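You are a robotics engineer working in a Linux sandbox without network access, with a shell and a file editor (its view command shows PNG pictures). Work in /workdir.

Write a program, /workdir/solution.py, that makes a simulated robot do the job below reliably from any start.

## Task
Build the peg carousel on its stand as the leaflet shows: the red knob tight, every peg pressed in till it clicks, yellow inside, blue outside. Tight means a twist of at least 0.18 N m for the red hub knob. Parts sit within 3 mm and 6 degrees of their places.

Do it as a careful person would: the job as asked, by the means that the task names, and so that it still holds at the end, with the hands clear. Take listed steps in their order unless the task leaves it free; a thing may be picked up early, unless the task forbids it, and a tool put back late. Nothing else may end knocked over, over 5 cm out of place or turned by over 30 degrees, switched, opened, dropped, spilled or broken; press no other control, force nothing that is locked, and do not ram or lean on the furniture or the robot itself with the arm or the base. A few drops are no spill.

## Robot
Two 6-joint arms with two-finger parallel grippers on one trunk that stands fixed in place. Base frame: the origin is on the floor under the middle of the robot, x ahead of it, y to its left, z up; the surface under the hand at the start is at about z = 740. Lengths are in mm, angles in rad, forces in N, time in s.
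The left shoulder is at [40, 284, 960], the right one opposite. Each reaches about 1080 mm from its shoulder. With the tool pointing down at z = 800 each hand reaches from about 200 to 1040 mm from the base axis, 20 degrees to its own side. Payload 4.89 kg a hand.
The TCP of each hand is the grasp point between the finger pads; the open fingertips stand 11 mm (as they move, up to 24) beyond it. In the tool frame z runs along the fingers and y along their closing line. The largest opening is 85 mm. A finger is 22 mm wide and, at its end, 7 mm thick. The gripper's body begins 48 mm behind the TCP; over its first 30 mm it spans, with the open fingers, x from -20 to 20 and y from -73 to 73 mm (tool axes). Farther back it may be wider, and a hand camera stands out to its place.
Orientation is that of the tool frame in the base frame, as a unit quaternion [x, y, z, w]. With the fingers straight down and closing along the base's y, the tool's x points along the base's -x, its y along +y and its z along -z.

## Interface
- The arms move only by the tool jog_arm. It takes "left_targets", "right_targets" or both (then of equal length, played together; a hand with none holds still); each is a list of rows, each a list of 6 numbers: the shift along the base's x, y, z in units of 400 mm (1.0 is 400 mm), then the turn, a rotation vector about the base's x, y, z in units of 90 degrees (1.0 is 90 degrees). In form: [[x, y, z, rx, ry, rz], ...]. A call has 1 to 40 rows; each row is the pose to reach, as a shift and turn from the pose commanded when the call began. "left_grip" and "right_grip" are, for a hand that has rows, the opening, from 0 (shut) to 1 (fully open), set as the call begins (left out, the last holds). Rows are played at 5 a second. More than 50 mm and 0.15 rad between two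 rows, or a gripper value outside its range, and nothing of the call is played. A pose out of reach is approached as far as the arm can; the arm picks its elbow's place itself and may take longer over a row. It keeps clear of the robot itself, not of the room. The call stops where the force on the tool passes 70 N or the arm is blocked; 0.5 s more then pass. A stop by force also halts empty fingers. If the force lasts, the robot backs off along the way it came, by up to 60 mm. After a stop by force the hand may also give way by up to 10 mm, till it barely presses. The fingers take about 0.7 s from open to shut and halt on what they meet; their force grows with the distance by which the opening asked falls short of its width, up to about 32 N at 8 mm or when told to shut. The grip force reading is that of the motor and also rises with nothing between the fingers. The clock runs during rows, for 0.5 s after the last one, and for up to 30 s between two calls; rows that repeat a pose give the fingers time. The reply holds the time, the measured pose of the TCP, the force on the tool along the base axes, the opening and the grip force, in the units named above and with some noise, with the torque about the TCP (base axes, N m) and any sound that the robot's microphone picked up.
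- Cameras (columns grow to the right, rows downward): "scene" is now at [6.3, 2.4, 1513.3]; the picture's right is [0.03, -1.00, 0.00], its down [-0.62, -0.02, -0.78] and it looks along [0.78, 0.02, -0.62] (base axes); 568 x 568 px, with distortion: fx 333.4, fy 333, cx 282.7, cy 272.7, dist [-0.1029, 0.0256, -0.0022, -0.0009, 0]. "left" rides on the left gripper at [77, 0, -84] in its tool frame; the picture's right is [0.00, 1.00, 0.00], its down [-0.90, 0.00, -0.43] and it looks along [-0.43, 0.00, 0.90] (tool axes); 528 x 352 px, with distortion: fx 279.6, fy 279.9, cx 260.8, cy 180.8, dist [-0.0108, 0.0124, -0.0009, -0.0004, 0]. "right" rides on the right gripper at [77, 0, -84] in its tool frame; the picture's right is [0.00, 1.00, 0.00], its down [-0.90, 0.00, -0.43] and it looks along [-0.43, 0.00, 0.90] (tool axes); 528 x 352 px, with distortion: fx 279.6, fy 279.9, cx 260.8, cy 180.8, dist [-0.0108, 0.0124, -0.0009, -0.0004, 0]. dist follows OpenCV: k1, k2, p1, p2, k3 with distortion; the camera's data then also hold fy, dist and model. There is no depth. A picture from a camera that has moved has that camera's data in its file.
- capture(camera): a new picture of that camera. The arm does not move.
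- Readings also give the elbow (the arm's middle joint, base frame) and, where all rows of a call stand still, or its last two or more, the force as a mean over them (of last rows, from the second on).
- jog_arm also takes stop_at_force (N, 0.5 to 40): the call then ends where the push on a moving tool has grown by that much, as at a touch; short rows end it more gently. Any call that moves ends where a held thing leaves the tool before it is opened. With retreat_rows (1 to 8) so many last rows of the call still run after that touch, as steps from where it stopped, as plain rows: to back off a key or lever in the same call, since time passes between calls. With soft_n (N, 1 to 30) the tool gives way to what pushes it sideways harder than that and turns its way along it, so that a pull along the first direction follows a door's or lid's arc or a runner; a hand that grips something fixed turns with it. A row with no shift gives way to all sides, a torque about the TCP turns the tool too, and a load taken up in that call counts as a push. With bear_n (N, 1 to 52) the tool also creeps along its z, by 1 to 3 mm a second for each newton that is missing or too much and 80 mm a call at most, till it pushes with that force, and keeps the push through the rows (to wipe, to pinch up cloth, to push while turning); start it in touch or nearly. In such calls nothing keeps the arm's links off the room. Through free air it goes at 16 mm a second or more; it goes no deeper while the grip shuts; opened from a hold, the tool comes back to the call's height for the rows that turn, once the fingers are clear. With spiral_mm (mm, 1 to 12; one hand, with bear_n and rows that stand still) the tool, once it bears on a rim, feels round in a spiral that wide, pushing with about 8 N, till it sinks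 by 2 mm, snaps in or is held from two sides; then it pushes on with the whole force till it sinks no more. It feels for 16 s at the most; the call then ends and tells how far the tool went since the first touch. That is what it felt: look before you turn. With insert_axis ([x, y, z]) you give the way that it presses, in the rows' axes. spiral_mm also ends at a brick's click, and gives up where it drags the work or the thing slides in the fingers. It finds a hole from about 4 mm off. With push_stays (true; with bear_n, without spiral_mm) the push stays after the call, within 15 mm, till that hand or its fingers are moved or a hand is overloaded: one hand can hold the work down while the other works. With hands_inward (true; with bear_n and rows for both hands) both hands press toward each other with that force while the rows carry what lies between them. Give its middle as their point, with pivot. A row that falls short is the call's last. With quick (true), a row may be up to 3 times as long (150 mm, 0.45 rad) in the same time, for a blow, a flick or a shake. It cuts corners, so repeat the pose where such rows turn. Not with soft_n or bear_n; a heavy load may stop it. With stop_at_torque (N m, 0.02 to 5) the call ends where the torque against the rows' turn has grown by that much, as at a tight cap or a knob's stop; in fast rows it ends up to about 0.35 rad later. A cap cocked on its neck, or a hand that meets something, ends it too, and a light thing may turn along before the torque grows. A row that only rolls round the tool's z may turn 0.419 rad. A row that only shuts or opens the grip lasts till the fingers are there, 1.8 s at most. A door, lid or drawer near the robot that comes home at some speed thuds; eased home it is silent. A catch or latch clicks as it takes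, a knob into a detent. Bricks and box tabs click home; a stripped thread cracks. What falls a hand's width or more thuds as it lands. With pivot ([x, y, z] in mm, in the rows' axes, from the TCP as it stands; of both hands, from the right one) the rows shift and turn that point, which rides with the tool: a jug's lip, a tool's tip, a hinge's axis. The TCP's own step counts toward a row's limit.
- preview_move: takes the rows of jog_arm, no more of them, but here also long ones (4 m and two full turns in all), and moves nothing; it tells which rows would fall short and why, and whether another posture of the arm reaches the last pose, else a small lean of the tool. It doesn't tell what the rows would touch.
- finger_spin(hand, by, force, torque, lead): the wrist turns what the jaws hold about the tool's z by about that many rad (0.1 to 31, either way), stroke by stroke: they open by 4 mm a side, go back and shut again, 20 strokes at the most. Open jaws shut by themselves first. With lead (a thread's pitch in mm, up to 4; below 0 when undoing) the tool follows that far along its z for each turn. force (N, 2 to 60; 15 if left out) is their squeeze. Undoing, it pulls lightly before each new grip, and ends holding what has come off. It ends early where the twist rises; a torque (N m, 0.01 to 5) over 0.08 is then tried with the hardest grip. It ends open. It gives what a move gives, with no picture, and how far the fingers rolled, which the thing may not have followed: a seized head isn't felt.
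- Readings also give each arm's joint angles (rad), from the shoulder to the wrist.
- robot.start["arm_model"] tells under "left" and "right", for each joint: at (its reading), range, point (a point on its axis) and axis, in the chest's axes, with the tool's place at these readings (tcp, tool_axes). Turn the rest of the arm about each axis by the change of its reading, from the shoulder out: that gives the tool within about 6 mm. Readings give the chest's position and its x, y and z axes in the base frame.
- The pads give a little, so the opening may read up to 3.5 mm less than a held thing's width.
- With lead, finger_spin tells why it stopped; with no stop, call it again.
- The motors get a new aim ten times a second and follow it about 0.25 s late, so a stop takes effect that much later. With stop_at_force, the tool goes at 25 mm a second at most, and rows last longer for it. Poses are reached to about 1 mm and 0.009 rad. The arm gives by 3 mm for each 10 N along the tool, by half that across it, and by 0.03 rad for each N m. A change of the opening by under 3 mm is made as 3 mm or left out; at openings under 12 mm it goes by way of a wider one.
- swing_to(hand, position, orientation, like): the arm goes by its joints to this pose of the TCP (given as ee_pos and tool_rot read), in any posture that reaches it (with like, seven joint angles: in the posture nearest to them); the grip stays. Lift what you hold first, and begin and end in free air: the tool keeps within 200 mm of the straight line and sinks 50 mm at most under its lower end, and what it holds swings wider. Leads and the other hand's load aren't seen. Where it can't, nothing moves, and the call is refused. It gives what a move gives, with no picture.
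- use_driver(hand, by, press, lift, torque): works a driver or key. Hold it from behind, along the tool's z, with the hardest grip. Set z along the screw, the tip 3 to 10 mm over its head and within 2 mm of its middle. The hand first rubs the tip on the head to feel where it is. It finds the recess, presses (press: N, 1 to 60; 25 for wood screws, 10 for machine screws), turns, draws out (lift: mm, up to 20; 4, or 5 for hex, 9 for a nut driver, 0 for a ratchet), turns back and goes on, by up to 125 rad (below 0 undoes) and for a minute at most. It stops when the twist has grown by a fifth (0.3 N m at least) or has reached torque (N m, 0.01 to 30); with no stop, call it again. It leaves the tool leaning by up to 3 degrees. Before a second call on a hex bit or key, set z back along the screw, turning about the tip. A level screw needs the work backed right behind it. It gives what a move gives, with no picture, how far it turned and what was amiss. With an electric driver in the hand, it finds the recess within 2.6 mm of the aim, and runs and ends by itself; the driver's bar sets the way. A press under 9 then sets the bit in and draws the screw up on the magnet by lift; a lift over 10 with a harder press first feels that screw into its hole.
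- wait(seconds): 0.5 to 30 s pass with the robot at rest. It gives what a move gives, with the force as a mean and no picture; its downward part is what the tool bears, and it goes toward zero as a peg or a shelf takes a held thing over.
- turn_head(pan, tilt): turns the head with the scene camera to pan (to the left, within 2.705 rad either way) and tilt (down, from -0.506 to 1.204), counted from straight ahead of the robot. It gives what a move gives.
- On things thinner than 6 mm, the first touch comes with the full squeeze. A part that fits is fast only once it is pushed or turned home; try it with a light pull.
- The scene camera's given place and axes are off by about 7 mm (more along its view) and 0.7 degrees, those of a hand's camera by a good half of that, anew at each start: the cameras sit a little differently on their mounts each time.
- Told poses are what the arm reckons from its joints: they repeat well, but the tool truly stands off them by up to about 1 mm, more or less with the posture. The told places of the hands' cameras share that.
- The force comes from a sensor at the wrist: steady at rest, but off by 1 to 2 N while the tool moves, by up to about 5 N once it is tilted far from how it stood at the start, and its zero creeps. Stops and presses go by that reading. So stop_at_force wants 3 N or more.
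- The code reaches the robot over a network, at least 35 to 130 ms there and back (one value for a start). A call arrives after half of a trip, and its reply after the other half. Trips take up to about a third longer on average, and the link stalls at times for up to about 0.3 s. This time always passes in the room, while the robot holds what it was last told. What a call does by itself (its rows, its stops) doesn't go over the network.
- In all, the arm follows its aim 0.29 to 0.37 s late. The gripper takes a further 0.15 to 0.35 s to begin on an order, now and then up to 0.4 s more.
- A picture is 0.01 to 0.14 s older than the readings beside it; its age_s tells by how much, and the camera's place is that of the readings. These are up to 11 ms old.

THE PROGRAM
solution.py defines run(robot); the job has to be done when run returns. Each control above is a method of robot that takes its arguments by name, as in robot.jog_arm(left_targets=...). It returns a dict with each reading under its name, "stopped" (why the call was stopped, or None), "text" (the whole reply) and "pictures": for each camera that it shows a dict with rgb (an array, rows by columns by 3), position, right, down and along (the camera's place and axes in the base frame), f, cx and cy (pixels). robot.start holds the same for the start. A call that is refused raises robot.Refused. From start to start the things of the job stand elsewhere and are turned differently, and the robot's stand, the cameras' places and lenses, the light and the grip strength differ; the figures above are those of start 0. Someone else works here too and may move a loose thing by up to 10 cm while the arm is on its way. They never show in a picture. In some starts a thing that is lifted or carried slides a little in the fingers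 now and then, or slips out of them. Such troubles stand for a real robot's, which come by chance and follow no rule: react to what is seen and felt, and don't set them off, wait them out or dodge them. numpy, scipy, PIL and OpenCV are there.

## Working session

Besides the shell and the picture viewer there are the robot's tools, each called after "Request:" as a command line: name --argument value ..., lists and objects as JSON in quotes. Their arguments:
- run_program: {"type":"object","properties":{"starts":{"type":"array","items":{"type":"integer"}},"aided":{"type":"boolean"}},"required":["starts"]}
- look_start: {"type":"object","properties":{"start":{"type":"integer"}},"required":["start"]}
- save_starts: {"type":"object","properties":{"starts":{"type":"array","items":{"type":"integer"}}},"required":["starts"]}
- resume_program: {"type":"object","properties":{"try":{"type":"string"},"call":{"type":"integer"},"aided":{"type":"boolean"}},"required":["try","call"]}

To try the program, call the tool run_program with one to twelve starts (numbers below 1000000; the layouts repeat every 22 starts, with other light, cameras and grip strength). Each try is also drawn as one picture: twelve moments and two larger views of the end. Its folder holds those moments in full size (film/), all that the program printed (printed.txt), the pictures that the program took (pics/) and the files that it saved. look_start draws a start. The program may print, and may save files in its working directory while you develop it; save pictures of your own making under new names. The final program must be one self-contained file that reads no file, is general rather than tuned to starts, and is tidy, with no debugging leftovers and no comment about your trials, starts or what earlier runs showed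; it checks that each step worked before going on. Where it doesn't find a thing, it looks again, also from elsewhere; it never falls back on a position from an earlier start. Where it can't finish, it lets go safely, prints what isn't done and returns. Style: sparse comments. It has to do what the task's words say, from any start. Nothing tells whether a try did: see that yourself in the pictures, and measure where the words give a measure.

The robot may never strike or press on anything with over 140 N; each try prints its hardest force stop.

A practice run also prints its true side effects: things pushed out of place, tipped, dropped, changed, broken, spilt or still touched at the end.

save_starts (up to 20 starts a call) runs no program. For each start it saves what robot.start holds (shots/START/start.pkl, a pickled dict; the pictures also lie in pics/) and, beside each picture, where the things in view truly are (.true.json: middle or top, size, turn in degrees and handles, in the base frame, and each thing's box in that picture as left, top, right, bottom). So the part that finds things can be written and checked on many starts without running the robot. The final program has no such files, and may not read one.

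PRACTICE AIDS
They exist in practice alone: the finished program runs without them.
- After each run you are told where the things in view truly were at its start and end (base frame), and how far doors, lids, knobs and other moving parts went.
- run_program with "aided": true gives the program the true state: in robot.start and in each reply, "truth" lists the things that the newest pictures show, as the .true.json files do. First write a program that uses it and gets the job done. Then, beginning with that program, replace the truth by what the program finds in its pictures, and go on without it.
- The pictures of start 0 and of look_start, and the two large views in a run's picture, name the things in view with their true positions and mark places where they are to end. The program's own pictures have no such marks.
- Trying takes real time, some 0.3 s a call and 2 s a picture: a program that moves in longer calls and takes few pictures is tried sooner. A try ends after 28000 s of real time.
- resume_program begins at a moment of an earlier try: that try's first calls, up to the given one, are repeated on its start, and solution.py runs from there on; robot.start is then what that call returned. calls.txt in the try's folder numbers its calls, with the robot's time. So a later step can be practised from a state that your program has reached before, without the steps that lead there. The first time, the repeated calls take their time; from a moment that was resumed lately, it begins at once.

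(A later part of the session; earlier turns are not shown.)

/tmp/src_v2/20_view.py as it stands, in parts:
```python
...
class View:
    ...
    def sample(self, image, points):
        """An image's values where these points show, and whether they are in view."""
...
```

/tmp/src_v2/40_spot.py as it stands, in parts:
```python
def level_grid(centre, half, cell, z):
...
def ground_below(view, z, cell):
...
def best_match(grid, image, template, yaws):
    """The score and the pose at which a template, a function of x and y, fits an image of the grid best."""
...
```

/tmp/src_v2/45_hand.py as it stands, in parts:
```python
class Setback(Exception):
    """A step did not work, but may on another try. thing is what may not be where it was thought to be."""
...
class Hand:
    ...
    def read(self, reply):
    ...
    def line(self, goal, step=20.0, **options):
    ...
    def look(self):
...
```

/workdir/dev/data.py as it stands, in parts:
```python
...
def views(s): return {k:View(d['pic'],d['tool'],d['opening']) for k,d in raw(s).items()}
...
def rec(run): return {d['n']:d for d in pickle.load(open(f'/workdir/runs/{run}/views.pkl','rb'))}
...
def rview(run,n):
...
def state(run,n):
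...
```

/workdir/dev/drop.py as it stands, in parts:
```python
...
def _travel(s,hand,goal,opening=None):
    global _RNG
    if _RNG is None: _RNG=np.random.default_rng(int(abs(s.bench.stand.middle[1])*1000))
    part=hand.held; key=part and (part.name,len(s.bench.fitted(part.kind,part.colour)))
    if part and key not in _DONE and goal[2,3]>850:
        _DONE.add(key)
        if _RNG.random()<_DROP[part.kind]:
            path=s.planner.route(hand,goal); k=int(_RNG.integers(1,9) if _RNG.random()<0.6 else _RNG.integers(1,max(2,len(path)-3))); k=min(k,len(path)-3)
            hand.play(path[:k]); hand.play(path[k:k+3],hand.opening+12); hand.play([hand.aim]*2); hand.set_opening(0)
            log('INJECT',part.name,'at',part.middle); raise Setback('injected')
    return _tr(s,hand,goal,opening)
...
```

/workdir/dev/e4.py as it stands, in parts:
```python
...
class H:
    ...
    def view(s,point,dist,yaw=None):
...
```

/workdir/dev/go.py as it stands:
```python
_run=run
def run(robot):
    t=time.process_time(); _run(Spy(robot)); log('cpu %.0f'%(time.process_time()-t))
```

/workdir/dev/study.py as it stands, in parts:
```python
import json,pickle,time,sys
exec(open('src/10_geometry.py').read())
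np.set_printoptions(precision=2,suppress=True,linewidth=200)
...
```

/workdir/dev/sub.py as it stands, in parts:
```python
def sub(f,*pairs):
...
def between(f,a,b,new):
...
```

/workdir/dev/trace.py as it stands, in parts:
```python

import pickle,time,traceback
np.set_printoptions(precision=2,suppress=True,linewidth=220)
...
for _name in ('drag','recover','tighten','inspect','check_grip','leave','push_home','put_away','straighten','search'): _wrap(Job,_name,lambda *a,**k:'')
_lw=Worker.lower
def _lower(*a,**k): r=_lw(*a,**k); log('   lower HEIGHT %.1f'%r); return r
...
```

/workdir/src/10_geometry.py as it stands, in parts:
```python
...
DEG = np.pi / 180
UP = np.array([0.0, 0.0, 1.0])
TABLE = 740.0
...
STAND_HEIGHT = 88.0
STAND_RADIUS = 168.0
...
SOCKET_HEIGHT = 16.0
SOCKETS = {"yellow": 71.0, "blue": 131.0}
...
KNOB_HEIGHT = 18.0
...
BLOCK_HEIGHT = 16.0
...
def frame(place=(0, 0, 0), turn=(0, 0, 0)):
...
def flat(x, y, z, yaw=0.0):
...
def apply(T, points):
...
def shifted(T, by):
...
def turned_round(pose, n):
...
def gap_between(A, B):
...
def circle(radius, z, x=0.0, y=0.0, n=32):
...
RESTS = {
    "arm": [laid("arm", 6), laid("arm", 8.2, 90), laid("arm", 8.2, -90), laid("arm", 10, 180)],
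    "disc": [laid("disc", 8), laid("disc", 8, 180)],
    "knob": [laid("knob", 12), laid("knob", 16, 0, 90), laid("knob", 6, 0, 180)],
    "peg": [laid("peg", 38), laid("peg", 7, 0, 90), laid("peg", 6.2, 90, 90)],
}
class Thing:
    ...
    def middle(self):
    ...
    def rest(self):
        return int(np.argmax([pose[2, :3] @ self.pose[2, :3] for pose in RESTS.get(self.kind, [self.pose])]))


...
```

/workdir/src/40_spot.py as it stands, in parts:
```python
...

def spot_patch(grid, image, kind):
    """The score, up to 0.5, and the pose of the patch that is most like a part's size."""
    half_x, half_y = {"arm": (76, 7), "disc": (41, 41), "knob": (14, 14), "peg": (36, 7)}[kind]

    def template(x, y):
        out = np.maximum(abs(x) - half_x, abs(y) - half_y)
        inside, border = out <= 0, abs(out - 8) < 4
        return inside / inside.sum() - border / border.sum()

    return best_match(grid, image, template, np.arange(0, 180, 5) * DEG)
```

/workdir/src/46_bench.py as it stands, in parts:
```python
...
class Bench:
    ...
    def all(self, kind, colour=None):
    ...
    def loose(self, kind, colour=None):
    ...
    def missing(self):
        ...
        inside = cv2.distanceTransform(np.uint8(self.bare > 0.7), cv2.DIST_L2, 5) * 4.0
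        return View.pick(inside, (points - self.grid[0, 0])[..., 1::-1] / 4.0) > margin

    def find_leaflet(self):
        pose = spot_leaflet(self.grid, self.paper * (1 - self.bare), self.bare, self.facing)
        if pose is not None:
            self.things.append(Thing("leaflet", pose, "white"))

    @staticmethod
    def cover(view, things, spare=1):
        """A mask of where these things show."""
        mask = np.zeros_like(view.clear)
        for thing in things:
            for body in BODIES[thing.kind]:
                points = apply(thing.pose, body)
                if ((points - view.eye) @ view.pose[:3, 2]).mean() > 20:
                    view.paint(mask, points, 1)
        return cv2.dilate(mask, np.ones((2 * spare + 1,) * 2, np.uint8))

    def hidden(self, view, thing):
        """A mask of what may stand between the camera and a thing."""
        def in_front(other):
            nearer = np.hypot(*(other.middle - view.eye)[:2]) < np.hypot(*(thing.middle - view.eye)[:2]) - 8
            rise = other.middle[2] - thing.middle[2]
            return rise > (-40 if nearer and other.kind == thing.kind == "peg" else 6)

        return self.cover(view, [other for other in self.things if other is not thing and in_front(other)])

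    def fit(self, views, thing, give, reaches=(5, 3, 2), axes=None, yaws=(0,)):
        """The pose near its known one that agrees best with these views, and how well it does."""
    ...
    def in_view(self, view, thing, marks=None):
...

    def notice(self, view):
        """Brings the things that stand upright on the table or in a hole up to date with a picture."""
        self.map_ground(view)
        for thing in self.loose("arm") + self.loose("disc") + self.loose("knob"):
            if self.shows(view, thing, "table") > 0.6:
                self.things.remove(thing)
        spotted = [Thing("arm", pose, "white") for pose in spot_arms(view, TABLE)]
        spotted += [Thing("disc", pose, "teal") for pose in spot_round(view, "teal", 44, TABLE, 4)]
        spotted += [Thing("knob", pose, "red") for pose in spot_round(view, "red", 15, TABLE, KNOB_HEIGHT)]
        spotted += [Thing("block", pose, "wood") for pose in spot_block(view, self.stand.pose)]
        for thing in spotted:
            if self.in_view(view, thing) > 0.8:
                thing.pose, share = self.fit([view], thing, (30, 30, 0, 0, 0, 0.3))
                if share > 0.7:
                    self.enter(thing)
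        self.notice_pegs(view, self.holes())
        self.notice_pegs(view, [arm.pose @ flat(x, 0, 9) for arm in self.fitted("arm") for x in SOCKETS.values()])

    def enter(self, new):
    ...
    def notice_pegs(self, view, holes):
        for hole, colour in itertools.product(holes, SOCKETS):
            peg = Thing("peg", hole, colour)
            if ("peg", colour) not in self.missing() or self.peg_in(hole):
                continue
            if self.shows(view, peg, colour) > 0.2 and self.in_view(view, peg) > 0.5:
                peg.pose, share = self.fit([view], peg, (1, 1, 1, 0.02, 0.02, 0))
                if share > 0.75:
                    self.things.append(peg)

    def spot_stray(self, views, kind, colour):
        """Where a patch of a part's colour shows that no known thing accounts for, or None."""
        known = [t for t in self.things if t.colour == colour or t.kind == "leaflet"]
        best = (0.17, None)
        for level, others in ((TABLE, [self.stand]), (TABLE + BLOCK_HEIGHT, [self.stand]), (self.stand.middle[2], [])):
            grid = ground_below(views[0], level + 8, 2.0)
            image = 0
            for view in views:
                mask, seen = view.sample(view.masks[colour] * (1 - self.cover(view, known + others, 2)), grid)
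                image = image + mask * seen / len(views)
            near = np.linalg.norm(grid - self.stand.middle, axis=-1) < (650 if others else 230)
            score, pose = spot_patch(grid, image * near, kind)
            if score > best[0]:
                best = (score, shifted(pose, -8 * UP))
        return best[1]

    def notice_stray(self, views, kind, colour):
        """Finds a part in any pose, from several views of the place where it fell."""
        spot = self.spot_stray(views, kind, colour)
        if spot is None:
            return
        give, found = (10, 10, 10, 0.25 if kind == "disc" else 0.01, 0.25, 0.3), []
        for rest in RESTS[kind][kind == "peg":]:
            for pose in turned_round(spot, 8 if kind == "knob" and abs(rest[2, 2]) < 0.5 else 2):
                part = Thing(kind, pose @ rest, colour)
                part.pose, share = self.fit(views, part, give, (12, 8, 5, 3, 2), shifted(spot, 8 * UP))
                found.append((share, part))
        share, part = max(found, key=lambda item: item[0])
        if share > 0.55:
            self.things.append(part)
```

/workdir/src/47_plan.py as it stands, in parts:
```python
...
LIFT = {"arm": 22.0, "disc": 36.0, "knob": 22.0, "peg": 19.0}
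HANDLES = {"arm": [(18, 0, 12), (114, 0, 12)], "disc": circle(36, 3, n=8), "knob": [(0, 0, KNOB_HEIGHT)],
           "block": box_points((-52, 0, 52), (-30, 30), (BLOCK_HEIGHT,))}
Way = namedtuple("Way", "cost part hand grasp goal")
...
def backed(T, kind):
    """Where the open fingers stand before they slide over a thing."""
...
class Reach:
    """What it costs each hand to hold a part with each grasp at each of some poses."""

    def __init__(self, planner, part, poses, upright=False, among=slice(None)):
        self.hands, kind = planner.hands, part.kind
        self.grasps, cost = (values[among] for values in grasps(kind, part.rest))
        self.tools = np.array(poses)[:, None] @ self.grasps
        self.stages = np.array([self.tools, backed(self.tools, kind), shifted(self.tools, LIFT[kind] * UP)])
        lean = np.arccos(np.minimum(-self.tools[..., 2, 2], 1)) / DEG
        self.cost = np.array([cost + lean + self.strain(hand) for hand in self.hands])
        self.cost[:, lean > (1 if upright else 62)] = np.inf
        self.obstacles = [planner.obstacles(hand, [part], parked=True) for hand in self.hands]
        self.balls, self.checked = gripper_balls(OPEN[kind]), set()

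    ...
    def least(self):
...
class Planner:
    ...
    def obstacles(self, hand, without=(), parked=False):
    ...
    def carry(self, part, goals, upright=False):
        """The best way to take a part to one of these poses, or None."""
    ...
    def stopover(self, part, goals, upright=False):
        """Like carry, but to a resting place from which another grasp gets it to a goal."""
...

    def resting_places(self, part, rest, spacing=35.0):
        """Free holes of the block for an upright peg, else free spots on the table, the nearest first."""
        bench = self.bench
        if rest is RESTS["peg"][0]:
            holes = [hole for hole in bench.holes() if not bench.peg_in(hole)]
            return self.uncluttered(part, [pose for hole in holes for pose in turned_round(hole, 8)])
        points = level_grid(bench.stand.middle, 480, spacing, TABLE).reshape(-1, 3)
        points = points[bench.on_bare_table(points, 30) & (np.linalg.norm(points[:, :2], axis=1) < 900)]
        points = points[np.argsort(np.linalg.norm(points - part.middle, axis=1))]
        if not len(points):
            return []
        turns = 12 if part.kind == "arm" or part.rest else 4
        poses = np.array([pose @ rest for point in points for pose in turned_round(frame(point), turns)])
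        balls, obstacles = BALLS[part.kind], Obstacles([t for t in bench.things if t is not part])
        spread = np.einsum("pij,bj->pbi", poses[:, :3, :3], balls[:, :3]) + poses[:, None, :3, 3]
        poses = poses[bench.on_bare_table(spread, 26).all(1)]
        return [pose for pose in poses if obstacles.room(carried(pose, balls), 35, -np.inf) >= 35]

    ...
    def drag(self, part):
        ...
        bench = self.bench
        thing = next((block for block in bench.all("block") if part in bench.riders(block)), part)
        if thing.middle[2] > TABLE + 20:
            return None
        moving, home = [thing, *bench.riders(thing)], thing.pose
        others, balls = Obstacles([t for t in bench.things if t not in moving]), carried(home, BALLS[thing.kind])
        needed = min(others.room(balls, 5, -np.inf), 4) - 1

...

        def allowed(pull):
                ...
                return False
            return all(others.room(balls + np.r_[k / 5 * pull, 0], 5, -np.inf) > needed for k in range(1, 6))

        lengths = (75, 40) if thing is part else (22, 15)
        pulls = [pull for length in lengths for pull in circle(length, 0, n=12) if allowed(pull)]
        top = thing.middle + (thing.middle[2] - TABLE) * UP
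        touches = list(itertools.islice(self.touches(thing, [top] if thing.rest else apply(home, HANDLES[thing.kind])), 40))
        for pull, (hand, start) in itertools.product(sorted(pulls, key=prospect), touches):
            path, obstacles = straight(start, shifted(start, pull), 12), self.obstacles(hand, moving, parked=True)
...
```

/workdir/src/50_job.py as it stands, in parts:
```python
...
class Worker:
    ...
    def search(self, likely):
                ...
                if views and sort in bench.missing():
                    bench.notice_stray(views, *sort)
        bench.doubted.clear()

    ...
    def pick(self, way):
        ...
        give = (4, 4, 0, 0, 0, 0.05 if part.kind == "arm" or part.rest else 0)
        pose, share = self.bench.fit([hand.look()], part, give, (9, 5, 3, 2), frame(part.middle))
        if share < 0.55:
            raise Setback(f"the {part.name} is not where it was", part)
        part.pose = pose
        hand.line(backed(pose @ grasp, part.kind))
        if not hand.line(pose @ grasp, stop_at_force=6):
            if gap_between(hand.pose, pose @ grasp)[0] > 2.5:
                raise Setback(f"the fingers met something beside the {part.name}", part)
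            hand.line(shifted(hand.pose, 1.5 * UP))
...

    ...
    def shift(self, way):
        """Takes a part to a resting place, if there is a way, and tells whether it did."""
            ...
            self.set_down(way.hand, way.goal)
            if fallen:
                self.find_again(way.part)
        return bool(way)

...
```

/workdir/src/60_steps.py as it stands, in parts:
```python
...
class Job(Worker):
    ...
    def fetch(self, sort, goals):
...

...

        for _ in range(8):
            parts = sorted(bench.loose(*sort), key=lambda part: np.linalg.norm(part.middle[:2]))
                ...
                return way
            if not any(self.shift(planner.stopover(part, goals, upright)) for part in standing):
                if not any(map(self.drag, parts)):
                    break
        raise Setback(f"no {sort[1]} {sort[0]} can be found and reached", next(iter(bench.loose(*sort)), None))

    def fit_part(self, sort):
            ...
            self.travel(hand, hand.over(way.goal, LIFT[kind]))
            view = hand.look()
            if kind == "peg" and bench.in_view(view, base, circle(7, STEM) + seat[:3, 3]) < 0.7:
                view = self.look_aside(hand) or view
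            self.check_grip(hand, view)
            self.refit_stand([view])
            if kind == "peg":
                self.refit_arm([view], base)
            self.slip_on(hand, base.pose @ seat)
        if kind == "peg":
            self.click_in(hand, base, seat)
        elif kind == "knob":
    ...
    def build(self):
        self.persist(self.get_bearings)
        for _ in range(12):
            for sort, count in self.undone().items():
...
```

View /tmp/a.png

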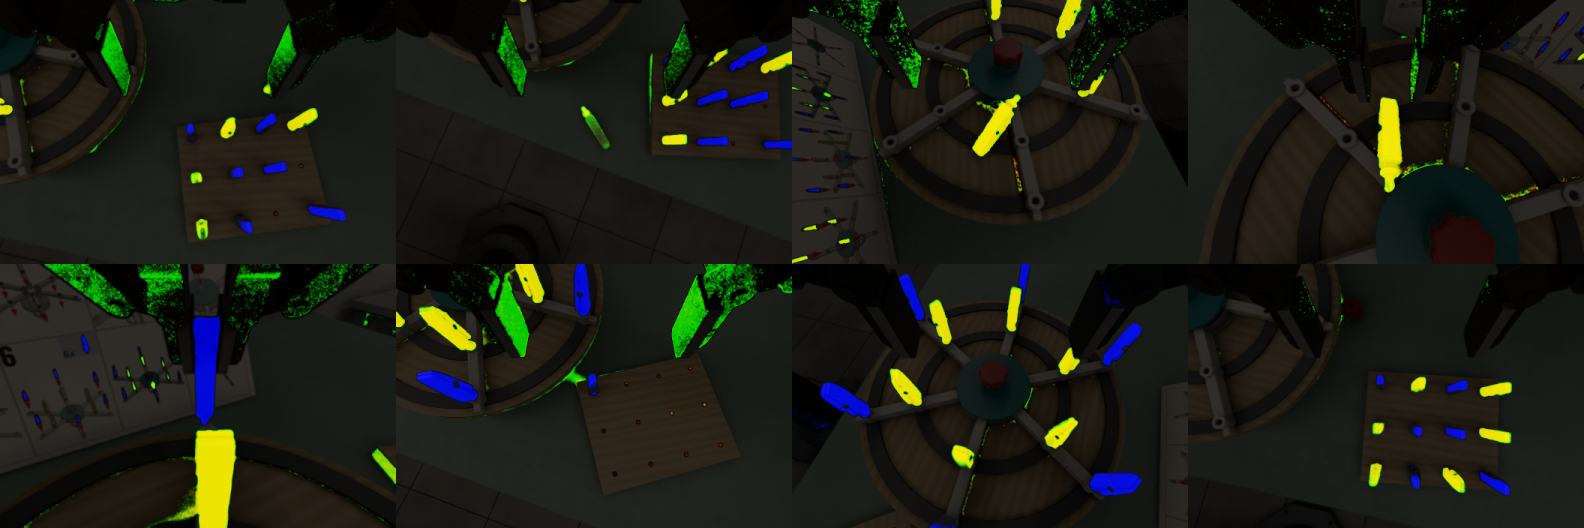

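```bash
cd /workdir && python3 - <<'E'
exec(open('/workdir/dev/sub.py').read())
sub('src/10_geometry.py','''        return int(np.argmax([pose[2, :3] @ self.pose[2, :3] for pose in RESTS.get(self.kind, [self.pose])]))
''','''        likeness = [pose[2, :3] @ self.pose[2, :3] for pose in RESTS.get(self.kind, [self.pose])]
        likeness[0] -= 0.45 * (self.kind == "peg")
        return int(np.argmax(likeness))
''')
sub('src/46_bench.py','''    def notice(self, view):
''','''    @staticmethod
    def right_way_up(view, thing):
        """An arm has its sockets on top, the knob its hole below."""
        def hole_at(x, z):
            inner, outer = (view.sample(view.rgb[..., 0], apply(thing.pose, circle(r, z, x)))[0] for r in (1.5, 5.5))
            return np.median(inner) < 0.75 * np.median(outer)

        if thing.kind == "arm":
            return any(hole_at(x, SOCKET_HEIGHT) for x in SOCKETS.values())
        return thing.kind != "knob" or not hole_at(0, KNOB_HEIGHT)

    def notice(self, view):
''','''                if share > 0.7:
                    self.enter(thing)''','''                if share > 0.7 and self.right_way_up(view, thing):
                    self.enter(thing)''',
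'''                peg.pose, share = self.fit([view], peg, (1, 1, 1, 0.02, 0.02, 0))
                if share > 0.75:
''','''                square = self.fit([view], peg, (1, 1, 1, 0.02, 0.02, 0))
                turned = self.fit([view], peg, (0.5, 0.5, 1, 0.02, 0.02, 0.2), yaws=range(0, 180, 30))
                peg.pose, share = turned if turned[1] > square[1] + 0.12 else square
                if share > 0.75:
''')
between('src/46_bench.py','    def spot_stray(',None,'''    def unexplained(self, view, colour, level):
        """A mask of where a colour shows over this level with no known thing to account for it."""
        known = [t for t in self.things if t.colour == colour or t.kind == "leaflet"]
        return view.masks[colour] * (1 - self.cover(view, known + [self.stand] * (level < TABLE + 50), 2))

    def spot_stray(self, views, kind, colour):
        """Where a part seems to lie on the table, the block or the stand, or None."""
        best = (0.17, None)
        for level, radius in ((TABLE, 650), (TABLE + BLOCK_HEIGHT, 650), (TABLE + STAND_HEIGHT, 230)):
            grid = ground_below(views[0], level + 8, 2.0)
            image = votes(views, [self.unexplained(view, colour, level) for view in views], grid)
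            score, pose = spot_patch(grid, image * (np.linalg.norm(grid - self.stand.middle, axis=-1) < radius), kind)
            if score > best[0]:
                best = (score, pose)
        return best[1]

    def notice_stray(self, views, kind, colour, near):
        """Finds a part in any pose, from several views of the place where it fell."""
        lying = self.spot_stray(views, kind, colour)
        spots, found = [near if lying is None else lying], []
        if kind in ("arm", "peg"):
            masks = [self.unexplained(view, colour, float(near[2, 3])) for view in views]
            spots += spot_slanted(views, masks, near[:3, 3], kind)
        give = (10, 10, 10, 0.25 if kind == "disc" else 0.05, 0.25, 0.3)
        for spot, rest in itertools.product(spots, RESTS[kind][kind == "peg":]):
            for pose in turned_round(spot @ flat(0, 0, -8), 8 if kind == "knob" and abs(rest[2, 2]) < 0.5 else 2):
                part = Thing(kind, pose @ rest, colour)
                part.pose, share = self.fit(views, part, give, (12, 8, 5, 3, 2), spot)
                if sum(self.in_view(view, part) for view in views) > 1.2:
                    found.append((share, part))
        share, part = max(found, key=lambda item: item[0], default=(0, None))
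        if share > 0.55:
            self.things.append(part)
''')
between('src/40_spot.py','def spot_patch(',None,'''HALF_SIZES = {"arm": (76, 7), "disc": (41, 41), "knob": (14, 14), "peg": (36, 7)}


def votes(views, masks, points):
    return np.mean([np.multiply(*view.sample(mask, points)) for view, mask in zip(views, masks)], 0)


def spot_patch(grid, image, kind):
    """The score, up to 0.5, and the pose of the patch that is most like a part's size."""
    def template(x, y):
        out = np.maximum(abs(x) - HALF_SIZES[kind][0], abs(y) - HALF_SIZES[kind][1])
        inside, border = out <= 0, abs(out - 8) < 4
        return inside / inside.sum() - border / border.sum()

    return best_match(grid, image, template, np.arange(0, 180, 5) * DEG)


def spot_slanted(views, masks, near, kind):
    """For each of three slants, the pose along whose x a long part would best fill these masks."""
    heights = TABLE + np.arange(10, 150, 4)
    middles = level_grid(near, 48, 4.0, 0).reshape(-1, 1, 3) + heights[:, None] * UP
    middles = middles.reshape(-1, 3)[np.argsort(-votes(views, masks, middles), None)[:400]]
    along, poses = np.linspace(-1, 1, 13)[:, None] * (HALF_SIZES[kind][0], 0, 0), []
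    for slant in (25, 45, 65):
        turns = [pose @ frame(turn=(0, slant * DEG, 0)) for pose in turned_round(np.eye(4), 36)]
        score = votes(views, masks, middles[:, None, None] + [apply(turn, along) for turn in turns]).mean(-1)
        i, k = np.unravel_index(score.argmax(), score.shape)
        poses.append(shifted(turns[k], middles[i]))
    return poses
''')
sub('src/50_job.py','bench.notice_stray(views, *sort)','bench.notice_stray(views, *sort, spot)',
'''        pose, share = self.bench.fit([hand.look()], part, give, (9, 5, 3, 2), frame(part.middle))
        if share < 0.55:
            raise Setback(f"the {part.name} is not where it was", part)
        part.pose = pose
        hand.line(backed(pose @ grasp, part.kind))
        if not hand.line(pose @ grasp, stop_at_force=6):
            if gap_between(hand.pose, pose @ grasp)[0] > 2.5:
''','''        view = hand.look()
        if self.bench.in_view(view, part) > 0.3:
            pose, share = self.bench.fit([view], part, give, (9, 5, 3, 2), frame(part.middle))
            if share < (0.4 if part.rest else 0.55):
                raise Setback(f"the {part.name} is not where it was", part)
            part.pose = pose
        hand.line(backed(part.pose @ grasp, part.kind))
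        if not hand.line(part.pose @ grasp, stop_at_force=6):
            if gap_between(hand.pose, part.pose @ grasp)[0] > 2.5:
''','''            if fallen:
''','''            if fallen and way.part.kind != "peg":
''')
sub('src/47_plan.py','''upright=False, among=slice(None)):''','''upright=False, among=slice(None), without=()):''','planner.obstacles(hand, [part], parked=True)','planner.obstacles(hand, [part, *without], parked=True)',
'''    def resting_places(''','''    def clearing(self, part):
        """A way to take a peg that hems a part in to a hole farther off, or None."""
        def apart(pose):
            return round(np.linalg.norm(pose[:2, 3] - part.middle[:2]))

        pegs = [peg for peg in self.bench.loose("peg") if peg is not part and not peg.rest]
        pegs.sort(key=lambda peg: apart(peg.pose))
        groups = (pegs[:count] for count in range(len(pegs) + 1))
        in_the_way = next((g for g in groups if Reach(self, part, [part.pose], without=g).least() < np.inf), [])
        for peg in reversed(in_the_way):
            holes = sorted(self.resting_places(peg, RESTS["peg"][0]), key=apart, reverse=True)
            for distance, poses in itertools.groupby(holes, apart):
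                if distance > apart(peg.pose) + 10 and (way := self.carry(peg, list(poses))):
                    return way
        return None

    def resting_places(''',
'''        if thing.middle[2] > TABLE + 20:
            return None
''','',
'''            return all(others.room''','''            if thing.middle[2] > hub[2] and np.linalg.norm(thing.middle + pull - hub) > STAND_RADIUS - 20:
                return False
            return all(others.room''',
'''        bench = self.bench
        thing = next((block''','''        bench, hub = self.bench, self.bench.stand.middle
        thing = next((block''',
'''(75, 40) if thing is part else (22, 15)''','''(75, 40) if thing is part and thing.middle[2] < TABLE + 20 else (22, 15)''',
'''        top = thing.middle + (thing.middle[2] - TABLE) * UP
        touches = list(itertools.islice(self.touches(thing, [top] if thing.rest else apply(home, HANDLES[thing.kind])), 40))
''','''        tops = balls[:, :3] + balls[:, 3:] * UP
        handles = tops[tops[:, 2] > tops[:, 2].max() - 3][::2] if thing.rest else apply(home, HANDLES[thing.kind])
        touches = list(itertools.islice(self.touches(thing, handles), 40))
''','''"knob": [(0, 0, KNOB_HEIGHT)],
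           "block"''','''"knob": [(0, 0, KNOB_HEIGHT)],
           "peg": np.zeros((0, 3)), "block"''')
sub('src/60_steps.py','for _ in range(8):','for _ in range(12):','''            if not any(self.shift(planner.stopover(part, goals, upright)) for part in standing):
                if not any(map(self.drag, parts)):
                    break
''','''            if not (any(self.shift(planner.stopover(part, goals, upright)) for part in standing)
                    or any(self.shift(planner.clearing(part)) for part in parts) or any(map(self.drag, parts))):
                break
''')
E
cat dev/t7.py; cat > dev/t10.py <<'E'
# offline stray test: t10.py run n (last of three views)
exec(open('/workdir/dev/data.py').read())
def stray(run,n,sort):
    R=rec(run); N=[k for k in R if k<=n][-4:]; V=[rview(run,k) for k in N]; B,P,h=state(run,N[1]); t=time.time()
    spot=B.spot_stray(V[:1],*sort)
    for v in V[1:]: B.notice(v)
    if sort in B.missing(): B.notice_stray(V[1:],*sort,spot)
    T=B.things[-1]; print(run,n,B.missing(),T.name,T.rest,T.pose[:3,3],'axis',T.pose[:3,2],'x',T.pose[:3,0],'%.1fs'%(time.time()-t)); return B,P,V
E
python3 - <<'E'
exec(open('/workdir/dev/t10.py').read())
Y=('peg','yellow')
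for a in [('014_start4',149,('arm','white')),('014_start4',362,Y),('014_start4',481,Y),('014_start4',537,Y),('014_start11',317,Y),('014_start11',402,Y),('014_start11',458,Y),('014_start6',258,('knob','red')),('013_start7',129,('arm','white')),('014_start10',67,('arm','white'))]: stray(*a)
E
```

```text
exec(open('dev/data.py').read())
def desc(w): return f"{w.hand.side[0]}{np.arcsin((w.part.pose@w.grasp)[2,0])/-DEG:.0f}"
for s in map(int,sys.argv[1:]) if len(sys.argv)>1 else STARTS:
    B,P,V=bench_of(s); H=B.stand.pose; print(s,B.missing(),end='')
    for h in B.holes():
        if not B.peg_in(h): B.things.append(Thing('peg',h,'yellow' if len(B.all('peg','yellow'))<6 else 'blue'))
    def step(kind,colour,groups,upright=False):
        out=[]; t0=time.time()
        while groups and B.loose(kind,colour) and len(out)<12:
            goals=[g for G in groups for g in G]; L=B.loose(kind,colour)
            M=[m for t in L if (m:=P.carry(t,goals,upright))]; bias=lambda t:(kind=="peg")*min(np.linalg.norm(t.middle-B.stand.middle),270)
            if M:
                m=min(M,key=lambda m:m.cost+bias(m.part)); out.append(desc(m)); m.part.pose=m.goal; m.part.fitted_to=B.stand; groups=[G for G in groups if not any(g is m.goal for g in G)]; continue
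            if m:=next(filter(None,(P.stopover(t,goals,upright) for t in L)),None): out.append('via:'+desc(m)); m.part.pose=m.goal
            elif m:=next(filter(None,map(P.drag,L)),None): out.append(f'drag:{m[0].kind}{m[3][:2].round()}'); B.move(m[0],shifted(m[0].pose,m[3]))
            else: out.append('STUCK'); break
        print(' |',kind,*out,'%.0fs'%(time.time()-t0),end='',flush=True)
    A=[p@flat(PIN_CIRCLE,0,0) for p in turned_round(H,6)]
    step('arm',None,[[a] for a in A]); step('disc',None,[turned_round(H@flat(0,0,15),16)]); step('knob',None,[turned_round(H@flat(0,0,31),16)],True)
    for c,x in SOCKETS.items(): step('peg',c,[turned_round(a@flat(x,0,6),2) for a in A])
    print()
014_start4 149 [] white arm 1 [817.61 115.29 849.56] axis [ 0.29  0.96 -0.02] x [-0.95  0.28 -0.1 ] 5.7s
014_start4 362 [] yellow peg 1 [1002.92 -279.34  748.61] axis [-0.95  0.32 -0.03] x [ 0.03 -0.   -1.  ] 3.9s
014_start4 481 [] yellow peg 2 [ 801.23 -141.57  746.8 ] axis [-0.01  1.   -0.02] x [-1.   -0.01 -0.04] 4.2s
014_start4 537 [] yellow peg 0 [ 759.44 -188.91  745.9 ] axis [-0.01  0.    1.  ] x [ 0.42  0.91 -0.  ] 1.8s
014_start11 317 [] yellow peg 2 [ 882.25 -202.75  745.72] axis [-0.13  0.99  0.01] x [-0.99 -0.13  0.05] 4.1s
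014_start11 402 [] yellow peg 1 [827.73  84.4  855.7 ] axis [ 0.65  0.68 -0.33] x [-0.33 -0.14 -0.93] 4.3s
014_start11 458 [] yellow peg 0 [ 707.98 -191.29  746.29] axis [0. 0. 1.] x [ 0.93 -0.37 -0.  ] 1.7s
014_start6 258 [] red knob 0 [787.31  -3.32 843.94] axis [-0.03 -0.01  1.  ] x [0.78 0.62 0.03] 3.8s
013_start7 129 [] white arm 1 [909.39 456.44 752.03] axis [-0.78  0.54 -0.32] x [-0.57 -0.82 -0.01] 5.9s
014_start10 67 [] white arm 0 [821.17 112.09 828.94] axis [0. 0. 1.] x [ 0.38  0.93 -0.  ] 5.0s
```

```bash
cd /workdir && python3 - <<'E'
exec(open('/workdir/dev/sub.py').read())
between('src/46_bench.py','    def right_way_up(','    def notice(','''    def face_agrees(view, thing):
        """Whether holes show as the pose has it: an arm has its sockets on top, the knob its hole below."""
        def hole_at(x, top):
            rings = (apply(thing.pose, circle(radius, top * upright, x)) for radius in (1.5, 5.5))
            inner, outer = (np.median(view.sample(view.rgb[..., 0], ring)[0]) for ring in rings)
            return inner < 0.75 * outer

        upright = thing.pose[2, 2] > 0
        if thing.kind not in ("arm", "knob") or abs(thing.pose[2, 2]) < 0.8:
            return True
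        if thing.kind == "knob":
            return upright != hole_at(0, KNOB_HEIGHT)
        return not upright or any(hole_at(x, SOCKET_HEIGHT) for x in SOCKETS.values())

''')
sub('src/46_bench.py','self.right_way_up(','self.face_agrees(','else 0.05, 0.25, 0.3)','else 0.01, 0.25, 0.3)',
'sum(self.in_view(view, part) for view in views) > 1.2','sum(self.in_view(view, part) for view in views if self.face_agrees(view, part)) > 1.2')
E
python3 - <<'E'
exec(open('/workdir/dev/t10.py').read())
for a in [('014_start6',258,('knob','red')),('013_start7',129,('arm','white')),('014_start10',67,('arm','white'))]: stray(*a)
E
sed -i 's/^_DROP=dict([^)]*)/_DROP=dict(arm=0.3,disc=0.0,knob=0.3,peg=0.9)/; s/<0.6 else/<0.75 else/' dev/drop.py; sed -i 's/^import pickle,time,traceback/import pickle,time,traceback,warnings; warnings.filterwarnings("ignore","Gimbal")/' dev/trace.py; sed -i "s/^_lw=Worker.lower/for _name in ('clearing','righting','stopover','drag'): _wrap(Planner,_name,None,lambda r,s,p,*a:'PLAN %s %s %s'%(p.name,p.middle.round(),bool(r)))\n_lw=Worker.lower/" dev/trace.py; dev/mk.sh dev/trace.py dev/drop.py dev/go.py
```

```text
014_start6 258 [] red knob 2 [786.62  -3.8  867.26] axis [ 0.03  0.03 -1.  ] x [-0.78 -0.63 -0.04] 3.8s
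013_start7 129 [] white arm 1 [908.14 457.16 749.14] axis [-0.83  0.56  0.02] x [-0.56 -0.83 -0.02] 5.6s
014_start10 67 [] white arm 0 [821.17 112.09 828.96] axis [0. 0. 1.] x [ 0.38  0.93 -0.  ] 4.7s
1906 solution.py
```

Request:
run_program --starts '[13,15,17,6,10,2]' --aided true

```text
start 13: the program ran to its end; ended at 911 s after 335 calls; force stops 0; side effects: pc yellow5 is still touched; picture: runs/015_start13/film.png
truly, at the start (base frame, mm): carousel arm middle [650.0, 433.0, 748.0], turned -97.0 degrees; carousel arm middle [707.0, 433.0, 748.0], turned -79.0 degrees; carousel arm middle [760.0, 359.0, 748.0], turned -82.0 degrees; carousel arm middle [800.0, 470.0, 748.0], turned -93.0 degrees; carousel arm middle [855.0, 446.0, 748.0], turned -79.0 degrees; carousel arm middle [902.0, 449.0, 748.0], turned -79.0 degrees; locking disc middle [963.0, -131.0, 748.0], turned -74.0 degrees; red hub knob middle [1077.0, -151.0, 749.0], turned -86.0 degrees; yellow swivel peg middle [722.0, -105.0, 784.0], turned -76.0 degrees; yellow swivel peg middle [819.0, -241.0, 784.0], turned -76.0 degrees; yellow swivel peg middle [851.0, -125.0, 784.0], turned -76.0 degrees; yellow swivel peg middle [748.0, -205.0, 784.0], turned -76.0 degrees; yellow swivel peg middle [780.0, -90.0, 784.0], turned -76.0 degrees; yellow swivel peg middle [877.0, -226.0, 784.0], turned -76.0 degrees; blue swivel peg middle [793.0, -140.0, 784.0], turned -76.0 degrees; blue swivel peg middle [735.0, -155.0, 784.0], turned -76.0 degrees
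truly, at the end (base frame, mm): carousel arm middle [755.0, 55.0, 837.0], turned -138.0 degrees; carousel arm middle [914.0, 87.0, 837.0], turned -18.0 degrees; carousel arm middle [895.0, 178.0, 837.0], turned 42.0 degrees; carousel arm middle [808.0, 208.0, 837.0], turned 101.0 degrees; carousel arm middle [840.0, 25.0, 837.0], turned -81.0 degrees; locking disc middle [825.0, 117.0, 853.0], turned -61.0 degrees; red hub knob middle [825.0, 116.0, 870.0], turned -111.0 degrees; yellow swivel peg middle [744.0, -104.0, 784.0], turned -79.0 degrees; yellow swivel peg middle [832.0, -245.0, 784.0], turned -79.0 degrees; yellow swivel peg middle [877.0, -139.0, 785.0], turned -65.0 degrees; yellow swivel peg middle [764.0, -205.0, 784.0], turned -79.0 degrees; yellow swivel peg middle [779.0, -98.0, 801.0], turned -165.0 degrees; yellow swivel peg middle [891.0, -234.0, 784.0], turned -79.0 degrees; blue swivel peg middle [812.0, -143.0, 784.0], turned -79.0 degrees; blue swivel peg middle [754.0, -155.0, 784.0], turned -79.0 degrees; blue swivel peg middle [881.0, -183.0, 784.0], turned -79.0 degrees
Not done: the yellow peg did not go in; the yellow peg did not go in; 6 x yellow peg not fitted; 6 x blue peg not fitted.

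start 15: the program ran to its end; ended at 1125 s after 509 calls; force stops 0; side effects: pc yellow6 is still touched; picture: runs/015_start15/film.png
truly, at the start (base frame, mm): carousel arm middle [710.0, 215.0, 748.0], turned -114.0 degrees; carousel arm middle [786.0, 323.0, 748.0], turned -95.0 degrees; carousel arm middle [833.0, 266.0, 748.0], turned -94.0 degrees; carousel arm middle [874.0, 273.0, 748.0], turned -91.0 degrees; carousel arm middle [923.0, 272.0, 748.0], turned -88.0 degrees; carousel arm middle [1029.0, 267.0, 748.0], turned -67.0 degrees; locking disc middle [977.0, -215.0, 748.0], turned -66.0 degrees; red hub knob middle [1010.0, -348.0, 749.0], turned -93.0 degrees; yellow swivel peg middle [747.0, -272.0, 784.0], turned -122.0 degrees; yellow swivel peg middle [714.0, -436.0, 784.0], turned -122.0 degrees; yellow swivel peg middle [820.0, -380.0, 784.0], turned -122.0 degrees; yellow swivel peg middle [691.0, -360.0, 784.0], turned -122.0 degrees; yellow swivel peg middle [798.0, -304.0, 784.0], turned -122.0 degrees; yellow swivel peg middle [765.0, -468.0, 784.0], turned -122.0 degrees; blue swivel peg middle [770.0, -348.0, 784.0], turned -122.0 degrees; blue swivel peg middle [719.0, -316.0, 784.0], turned -122.0 degrees
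truly, at the end (base frame, mm): carousel arm middle [755.0, 14.0, 837.0], turned 149.0 degrees; carousel arm middle [915.0, 14.0, 837.0], turned 31.0 degrees; carousel arm middle [915.0, -81.0, 837.0], turned -31.0 degrees; carousel arm middle [754.0, -79.0, 837.0], turned -150.0 degrees; carousel arm middle [835.0, 60.0, 837.0], turned 91.0 degrees; carousel arm middle [833.0, -126.0, 837.0], turned -91.0 degrees; locking disc middle [834.0, -33.0, 853.0], turned -96.0 degrees; red hub knob middle [835.0, -33.0, 870.0], turned -106.0 degrees; yellow swivel peg middle [753.0, -80.0, 873.0], turned -151.0 degrees; yellow swivel peg middle [724.0, -437.0, 784.0], turned -127.0 degrees; yellow swivel peg middle [833.0, -128.0, 873.0], turned -91.0 degrees; yellow swivel peg middle [792.0, -174.0, 746.0], turned -14.0 degrees; yellow swivel peg middle [754.0, 16.0, 873.0], turned 149.0 degrees; yellow swivel peg middle [766.0, -467.0, 799.0], turned 146.0 degrees; blue swivel peg middle [787.0, -355.0, 784.0], turned -127.0 degrees; blue swivel peg middle [739.0, -319.0, 784.0], turned -128.0 degrees
Not done: the yellow peg did not go in; the yellow peg did not go in; 3 x yellow peg not fitted; 6 x blue peg not fitted.

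start 17: the program ran to its end; ended at 1496 s after 662 calls; force stops 0; side effects: none; picture: runs/015_start17/film.png
truly, at the start (base frame, mm): carousel arm middle [722.0, 167.0, 748.0], turned -111.0 degrees; carousel arm middle [820.0, 168.0, 748.0], turned -95.0 degrees; carousel arm middle [859.0, 124.0, 748.0], turned -102.0 degrees; carousel arm middle [924.0, 147.0, 748.0], turned -103.0 degrees; carousel arm middle [955.0, 124.0, 748.0], turned -102.0 degrees; carousel arm middle [1010.0, -13.0, 748.0], turned -86.0 degrees; locking disc middle [888.0, -406.0, 748.0], turned -71.0 degrees; red hub knob middle [863.0, -524.0, 749.0], turned -78.0 degrees; yellow swivel peg middle [622.0, -383.0, 784.0], turned -107.0 degrees; yellow swivel peg middle [632.0, -550.0, 784.0], turned -107.0 degrees; yellow swivel peg middle [721.0, -469.0, 784.0], turned -107.0 degrees; yellow swivel peg middle [591.0, -482.0, 784.0], turned -107.0 degrees; yellow swivel peg middle [679.0, -401.0, 784.0], turned -107.0 degrees; yellow swivel peg middle [690.0, -568.0, 784.0], turned -107.0 degrees; blue swivel peg middle [663.0, -451.0, 784.0], turned -107.0 degrees; blue swivel peg middle [606.0, -433.0, 784.0], turned -107.0 degrees
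truly, at the end (base frame, mm): carousel arm middle [908.0, -131.0, 837.0], turned 18.0 degrees; carousel arm middle [750.0, -98.0, 837.0], turned 138.0 degrees; carousel arm middle [731.0, -189.0, 837.0], turned -162.0 degrees; carousel arm middle [864.0, -15.0, 748.0], turned -65.0 degrees; carousel arm middle [837.0, -69.0, 837.0], turned 78.0 degrees; carousel arm middle [888.0, -221.0, 837.0], turned -41.0 degrees; locking disc middle [888.0, -406.0, 748.0], turned -71.0 degrees; red hub knob middle [863.0, -524.0, 749.0], turned -78.0 degrees; yellow swivel peg middle [622.0, -383.0, 784.0], turned -107.0 degrees; yellow swivel peg middle [632.0, -550.0, 784.0], turned -107.0 degrees; yellow swivel peg middle [721.0, -469.0, 784.0], turned -107.0 degrees; yellow swivel peg middle [591.0, -482.0, 784.0], turned -107.0 degrees; yellow swivel peg middle [679.0, -401.0, 784.0], turned -107.0 degrees; yellow swivel peg middle [690.0, -568.0, 784.0], turned -107.0 degrees; blue swivel peg middle [663.0, -451.0, 784.0], turned -107.0 degrees; blue swivel peg middle [606.0, -433.0, 784.0], turned -107.0 degrees
Not done: no white arm can be found and reached; 1 x white arm not fitted; 1 x teal disc not fitted; 1 x red knob not fitted; 6 x yellow peg not fitted; 6 x blue peg not fitted.

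start 6: the program ran to its end; ended at 1839 s after 962 calls; force stops 0; side effects: none; picture: runs/015_start6/film.png
truly, at the start (base frame, mm): carousel arm middle [650.0, 196.0, 748.0], turned -76.0 degrees; carousel arm middle [750.0, 266.0, 748.0], turned -93.0 degrees; carousel arm middle [805.0, 290.0, 748.0], turned -88.0 degrees; carousel arm middle [852.0, 320.0, 748.0], turned -87.0 degrees; carousel arm middle [986.0, 289.0, 748.0], turned -83.0 degrees; carousel arm middle [898.0, 272.0, 748.0], turned -87.0 degrees; locking disc middle [1035.0, -210.0, 748.0], turned -117.0 degrees; red hub knob middle [1047.0, -341.0, 749.0], turned -105.0 degrees; yellow swivel peg middle [665.0, -251.0, 784.0], turned -80.0 degrees; yellow swivel peg middle [752.0, -394.0, 784.0], turned -80.0 degrees; yellow swivel peg middle [792.0, -281.0, 784.0], turned -80.0 degrees; yellow swivel peg middle [683.0, -353.0, 784.0], turned -80.0 degrees; yellow swivel peg middle [724.0, -240.0, 784.0], turned -80.0 degrees; yellow swivel peg middle [811.0, -383.0, 784.0], turned -80.0 degrees; blue swivel peg middle [733.0, -291.0, 784.0], turned -80.0 degrees; blue swivel peg middle [674.0, -302.0, 784.0], turned -80.0 degrees
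truly, at the end (base frame, mm): carousel arm middle [819.0, 103.0, 837.0], turned 93.0 degrees; carousel arm middle [740.0, 53.0, 837.0], turned 153.0 degrees; carousel arm middle [901.0, 59.0, 837.0], turned 33.0 degrees; carousel arm middle [826.0, -83.0, 837.0], turned -87.0 degrees; carousel arm middle [904.0, -34.0, 837.0], turned -28.0 degrees; carousel arm middle [744.0, -40.0, 837.0], turned -147.0 degrees; locking disc middle [823.0, 10.0, 853.0], turned -111.0 degrees; red hub knob middle [823.0, 10.0, 870.0], turned -116.0 degrees; yellow swivel peg middle [826.0, -85.0, 873.0], turned 93.0 degrees; yellow swivel peg middle [906.0, -35.0, 873.0], turned 152.0 degrees; yellow swivel peg middle [738.0, 54.0, 873.0], turned 152.0 degrees; yellow swivel peg middle [742.0, -41.0, 873.0], turned 32.0 degrees; yellow swivel peg middle [819.0, 105.0, 873.0], turned 92.0 degrees; yellow swivel peg middle [903.0, 60.0, 873.0], turned -148.0 degrees; blue swivel peg middle [816.0, 165.0, 873.0], turned -88.0 degrees; blue swivel peg middle [829.0, -145.0, 873.0], turned 92.0 degrees
The carousel is built.

start 10: the program ran to its end; ended at 882 s after 346 calls; force stops 0; side effects: pc yellow5 is still touched; picture: runs/015_start10/film.png
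truly, at the start (base frame, mm): carousel arm middle [715.0, 285.0, 748.0], turned -80.0 degrees; carousel arm middle [769.0, 300.0, 748.0], turned -86.0 degrees; carousel arm middle [804.0, 277.0, 748.0], turned -87.0 degrees; carousel arm middle [841.0, 386.0, 748.0], turned -80.0 degrees; carousel arm middle [900.0, 400.0, 748.0], turned -85.0 degrees; carousel arm middle [949.0, 321.0, 748.0], turned -88.0 degrees; locking disc middle [1078.0, -180.0, 748.0], turned -77.0 degrees; red hub knob middle [933.0, -258.0, 749.0], turned -75.0 degrees; yellow swivel peg middle [659.0, -154.0, 784.0], turned -77.0 degrees; yellow swivel peg middle [752.0, -293.0, 784.0], turned -77.0 degrees; yellow swivel peg middle [787.0, -178.0, 784.0], turned -77.0 degrees; yellow swivel peg middle [682.0, -255.0, 784.0], turned -77.0 degrees; yellow swivel peg middle [717.0, -141.0, 784.0], turned -77.0 degrees; yellow swivel peg middle [810.0, -279.0, 784.0], turned -77.0 degrees; blue swivel peg middle [729.0, -191.0, 784.0], turned -77.0 degrees; blue swivel peg middle [670.0, -205.0, 784.0], turned -77.0 degrees
truly, at the end (base frame, mm): carousel arm middle [839.0, 153.0, 837.0], turned 96.0 degrees; carousel arm middle [934.0, 22.0, 837.0], turned -24.0 degrees; carousel arm middle [925.0, 114.0, 837.0], turned 35.0 degrees; carousel arm middle [773.0, 7.0, 837.0], turned -144.0 degrees; carousel arm middle [858.0, -32.0, 837.0], turned -84.0 degrees; carousel arm middle [765.0, 100.0, 837.0], turned 155.0 degrees; locking disc middle [848.0, 61.0, 853.0], turned -74.0 degrees; red hub knob middle [849.0, 61.0, 870.0], turned -68.0 degrees; yellow swivel peg middle [697.0, -147.0, 785.0], turned -102.0 degrees; yellow swivel peg middle [828.0, -195.0, 784.0], turned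 -88.0 degrees; yellow swivel peg middle [710.0, -251.0, 784.0], turned -87.0 degrees; yellow swivel peg middle [718.0, -143.0, 800.0], turned 13.0 degrees; yellow swivel peg middle [832.0, -299.0, 784.0], turned -88.0 degrees; blue swivel peg middle [767.0, -197.0, 784.0], turned -87.0 degrees; blue swivel peg middle [708.0, -200.0, 784.0], turned -87.0 degrees; blue swivel peg middle [830.0, -247.0, 784.0], turned -88.0 degrees
Not done: the yellow peg did not go in; the yellow peg did not go in; 6 x yellow peg not fitted; 6 x blue peg not fitted.

start 2: the program ran to its end; ended at 1023 s after 452 calls; force stops 0; side effects: none; picture: runs/015_start2/film.png
truly, at the start (base frame, mm): carousel arm middle [592.0, 419.0, 748.0], turned -79.0 degrees; carousel arm middle [673.0, 410.0, 748.0], turned -62.0 degrees; carousel arm middle [733.0, 463.0, 748.0], turned -82.0 degrees; carousel arm middle [769.0, 477.0, 748.0], turned -81.0 degrees; carousel arm middle [837.0, 399.0, 748.0], turned -73.0 degrees; carousel arm middle [871.0, 461.0, 748.0], turned -80.0 degrees; locking disc middle [1024.0, -47.0, 748.0], turned -54.0 degrees; red hub knob middle [1051.0, -196.0, 749.0], turned -109.0 degrees; yellow swivel peg middle [724.0, -84.0, 784.0], turned -88.0 degrees; yellow swivel peg middle [789.0, -238.0, 784.0], turned -88.0 degrees; yellow swivel peg middle [846.0, -132.0, 784.0], turned -88.0 degrees; yellow swivel peg middle [727.0, -188.0, 784.0], turned -88.0 degrees; yellow swivel peg middle [784.0, -82.0, 784.0], turned -88.0 degrees; yellow swivel peg middle [849.0, -236.0, 784.0], turned -88.0 degrees; blue swivel peg middle [786.0, -134.0, 784.0], turned -88.0 degrees; blue swivel peg middle [726.0, -136.0, 784.0], turned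 -88.0 degrees
truly, at the end (base frame, mm): carousel arm middle [878.0, 199.0, 837.0], turned 40.0 degrees; carousel arm middle [895.0, 108.0, 837.0], turned -19.0 degrees; carousel arm middle [790.0, 230.0, 837.0], turned 101.0 degrees; carousel arm middle [825.0, 47.0, 837.0], turned -79.0 degrees; carousel arm middle [847.0, 285.0, 748.0], turned -24.0 degrees; carousel arm middle [736.0, 78.0, 837.0], turned -139.0 degrees; locking disc middle [1024.0, -47.0, 748.0], turned -54.0 degrees; red hub knob middle [1051.0, -196.0, 749.0], turned -109.0 degrees; yellow swivel peg middle [724.0, -84.0, 784.0], turned -88.0 degrees; yellow swivel peg middle [789.0, -238.0, 784.0], turned -88.0 degrees; yellow swivel peg middle [846.0, -132.0, 784.0], turned -88.0 degrees; yellow swivel peg middle [727.0, -188.0, 784.0], turned -88.0 degrees; yellow swivel peg middle [784.0, -82.0, 784.0], turned -88.0 degrees; yellow swivel peg middle [849.0, -236.0, 784.0], turned -88.0 degrees; blue swivel peg middle [786.0, -134.0, 784.0], turned -88.0 degrees; blue swivel peg middle [726.0, -136.0, 784.0], turned -88.0 degrees
Not done: no white arm can be found and reached; 1 x white arm not fitted; 1 x teal disc not fitted; 1 x red knob not fitted; 6 x yellow peg not fitted; 6 x blue peg not fitted.
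```

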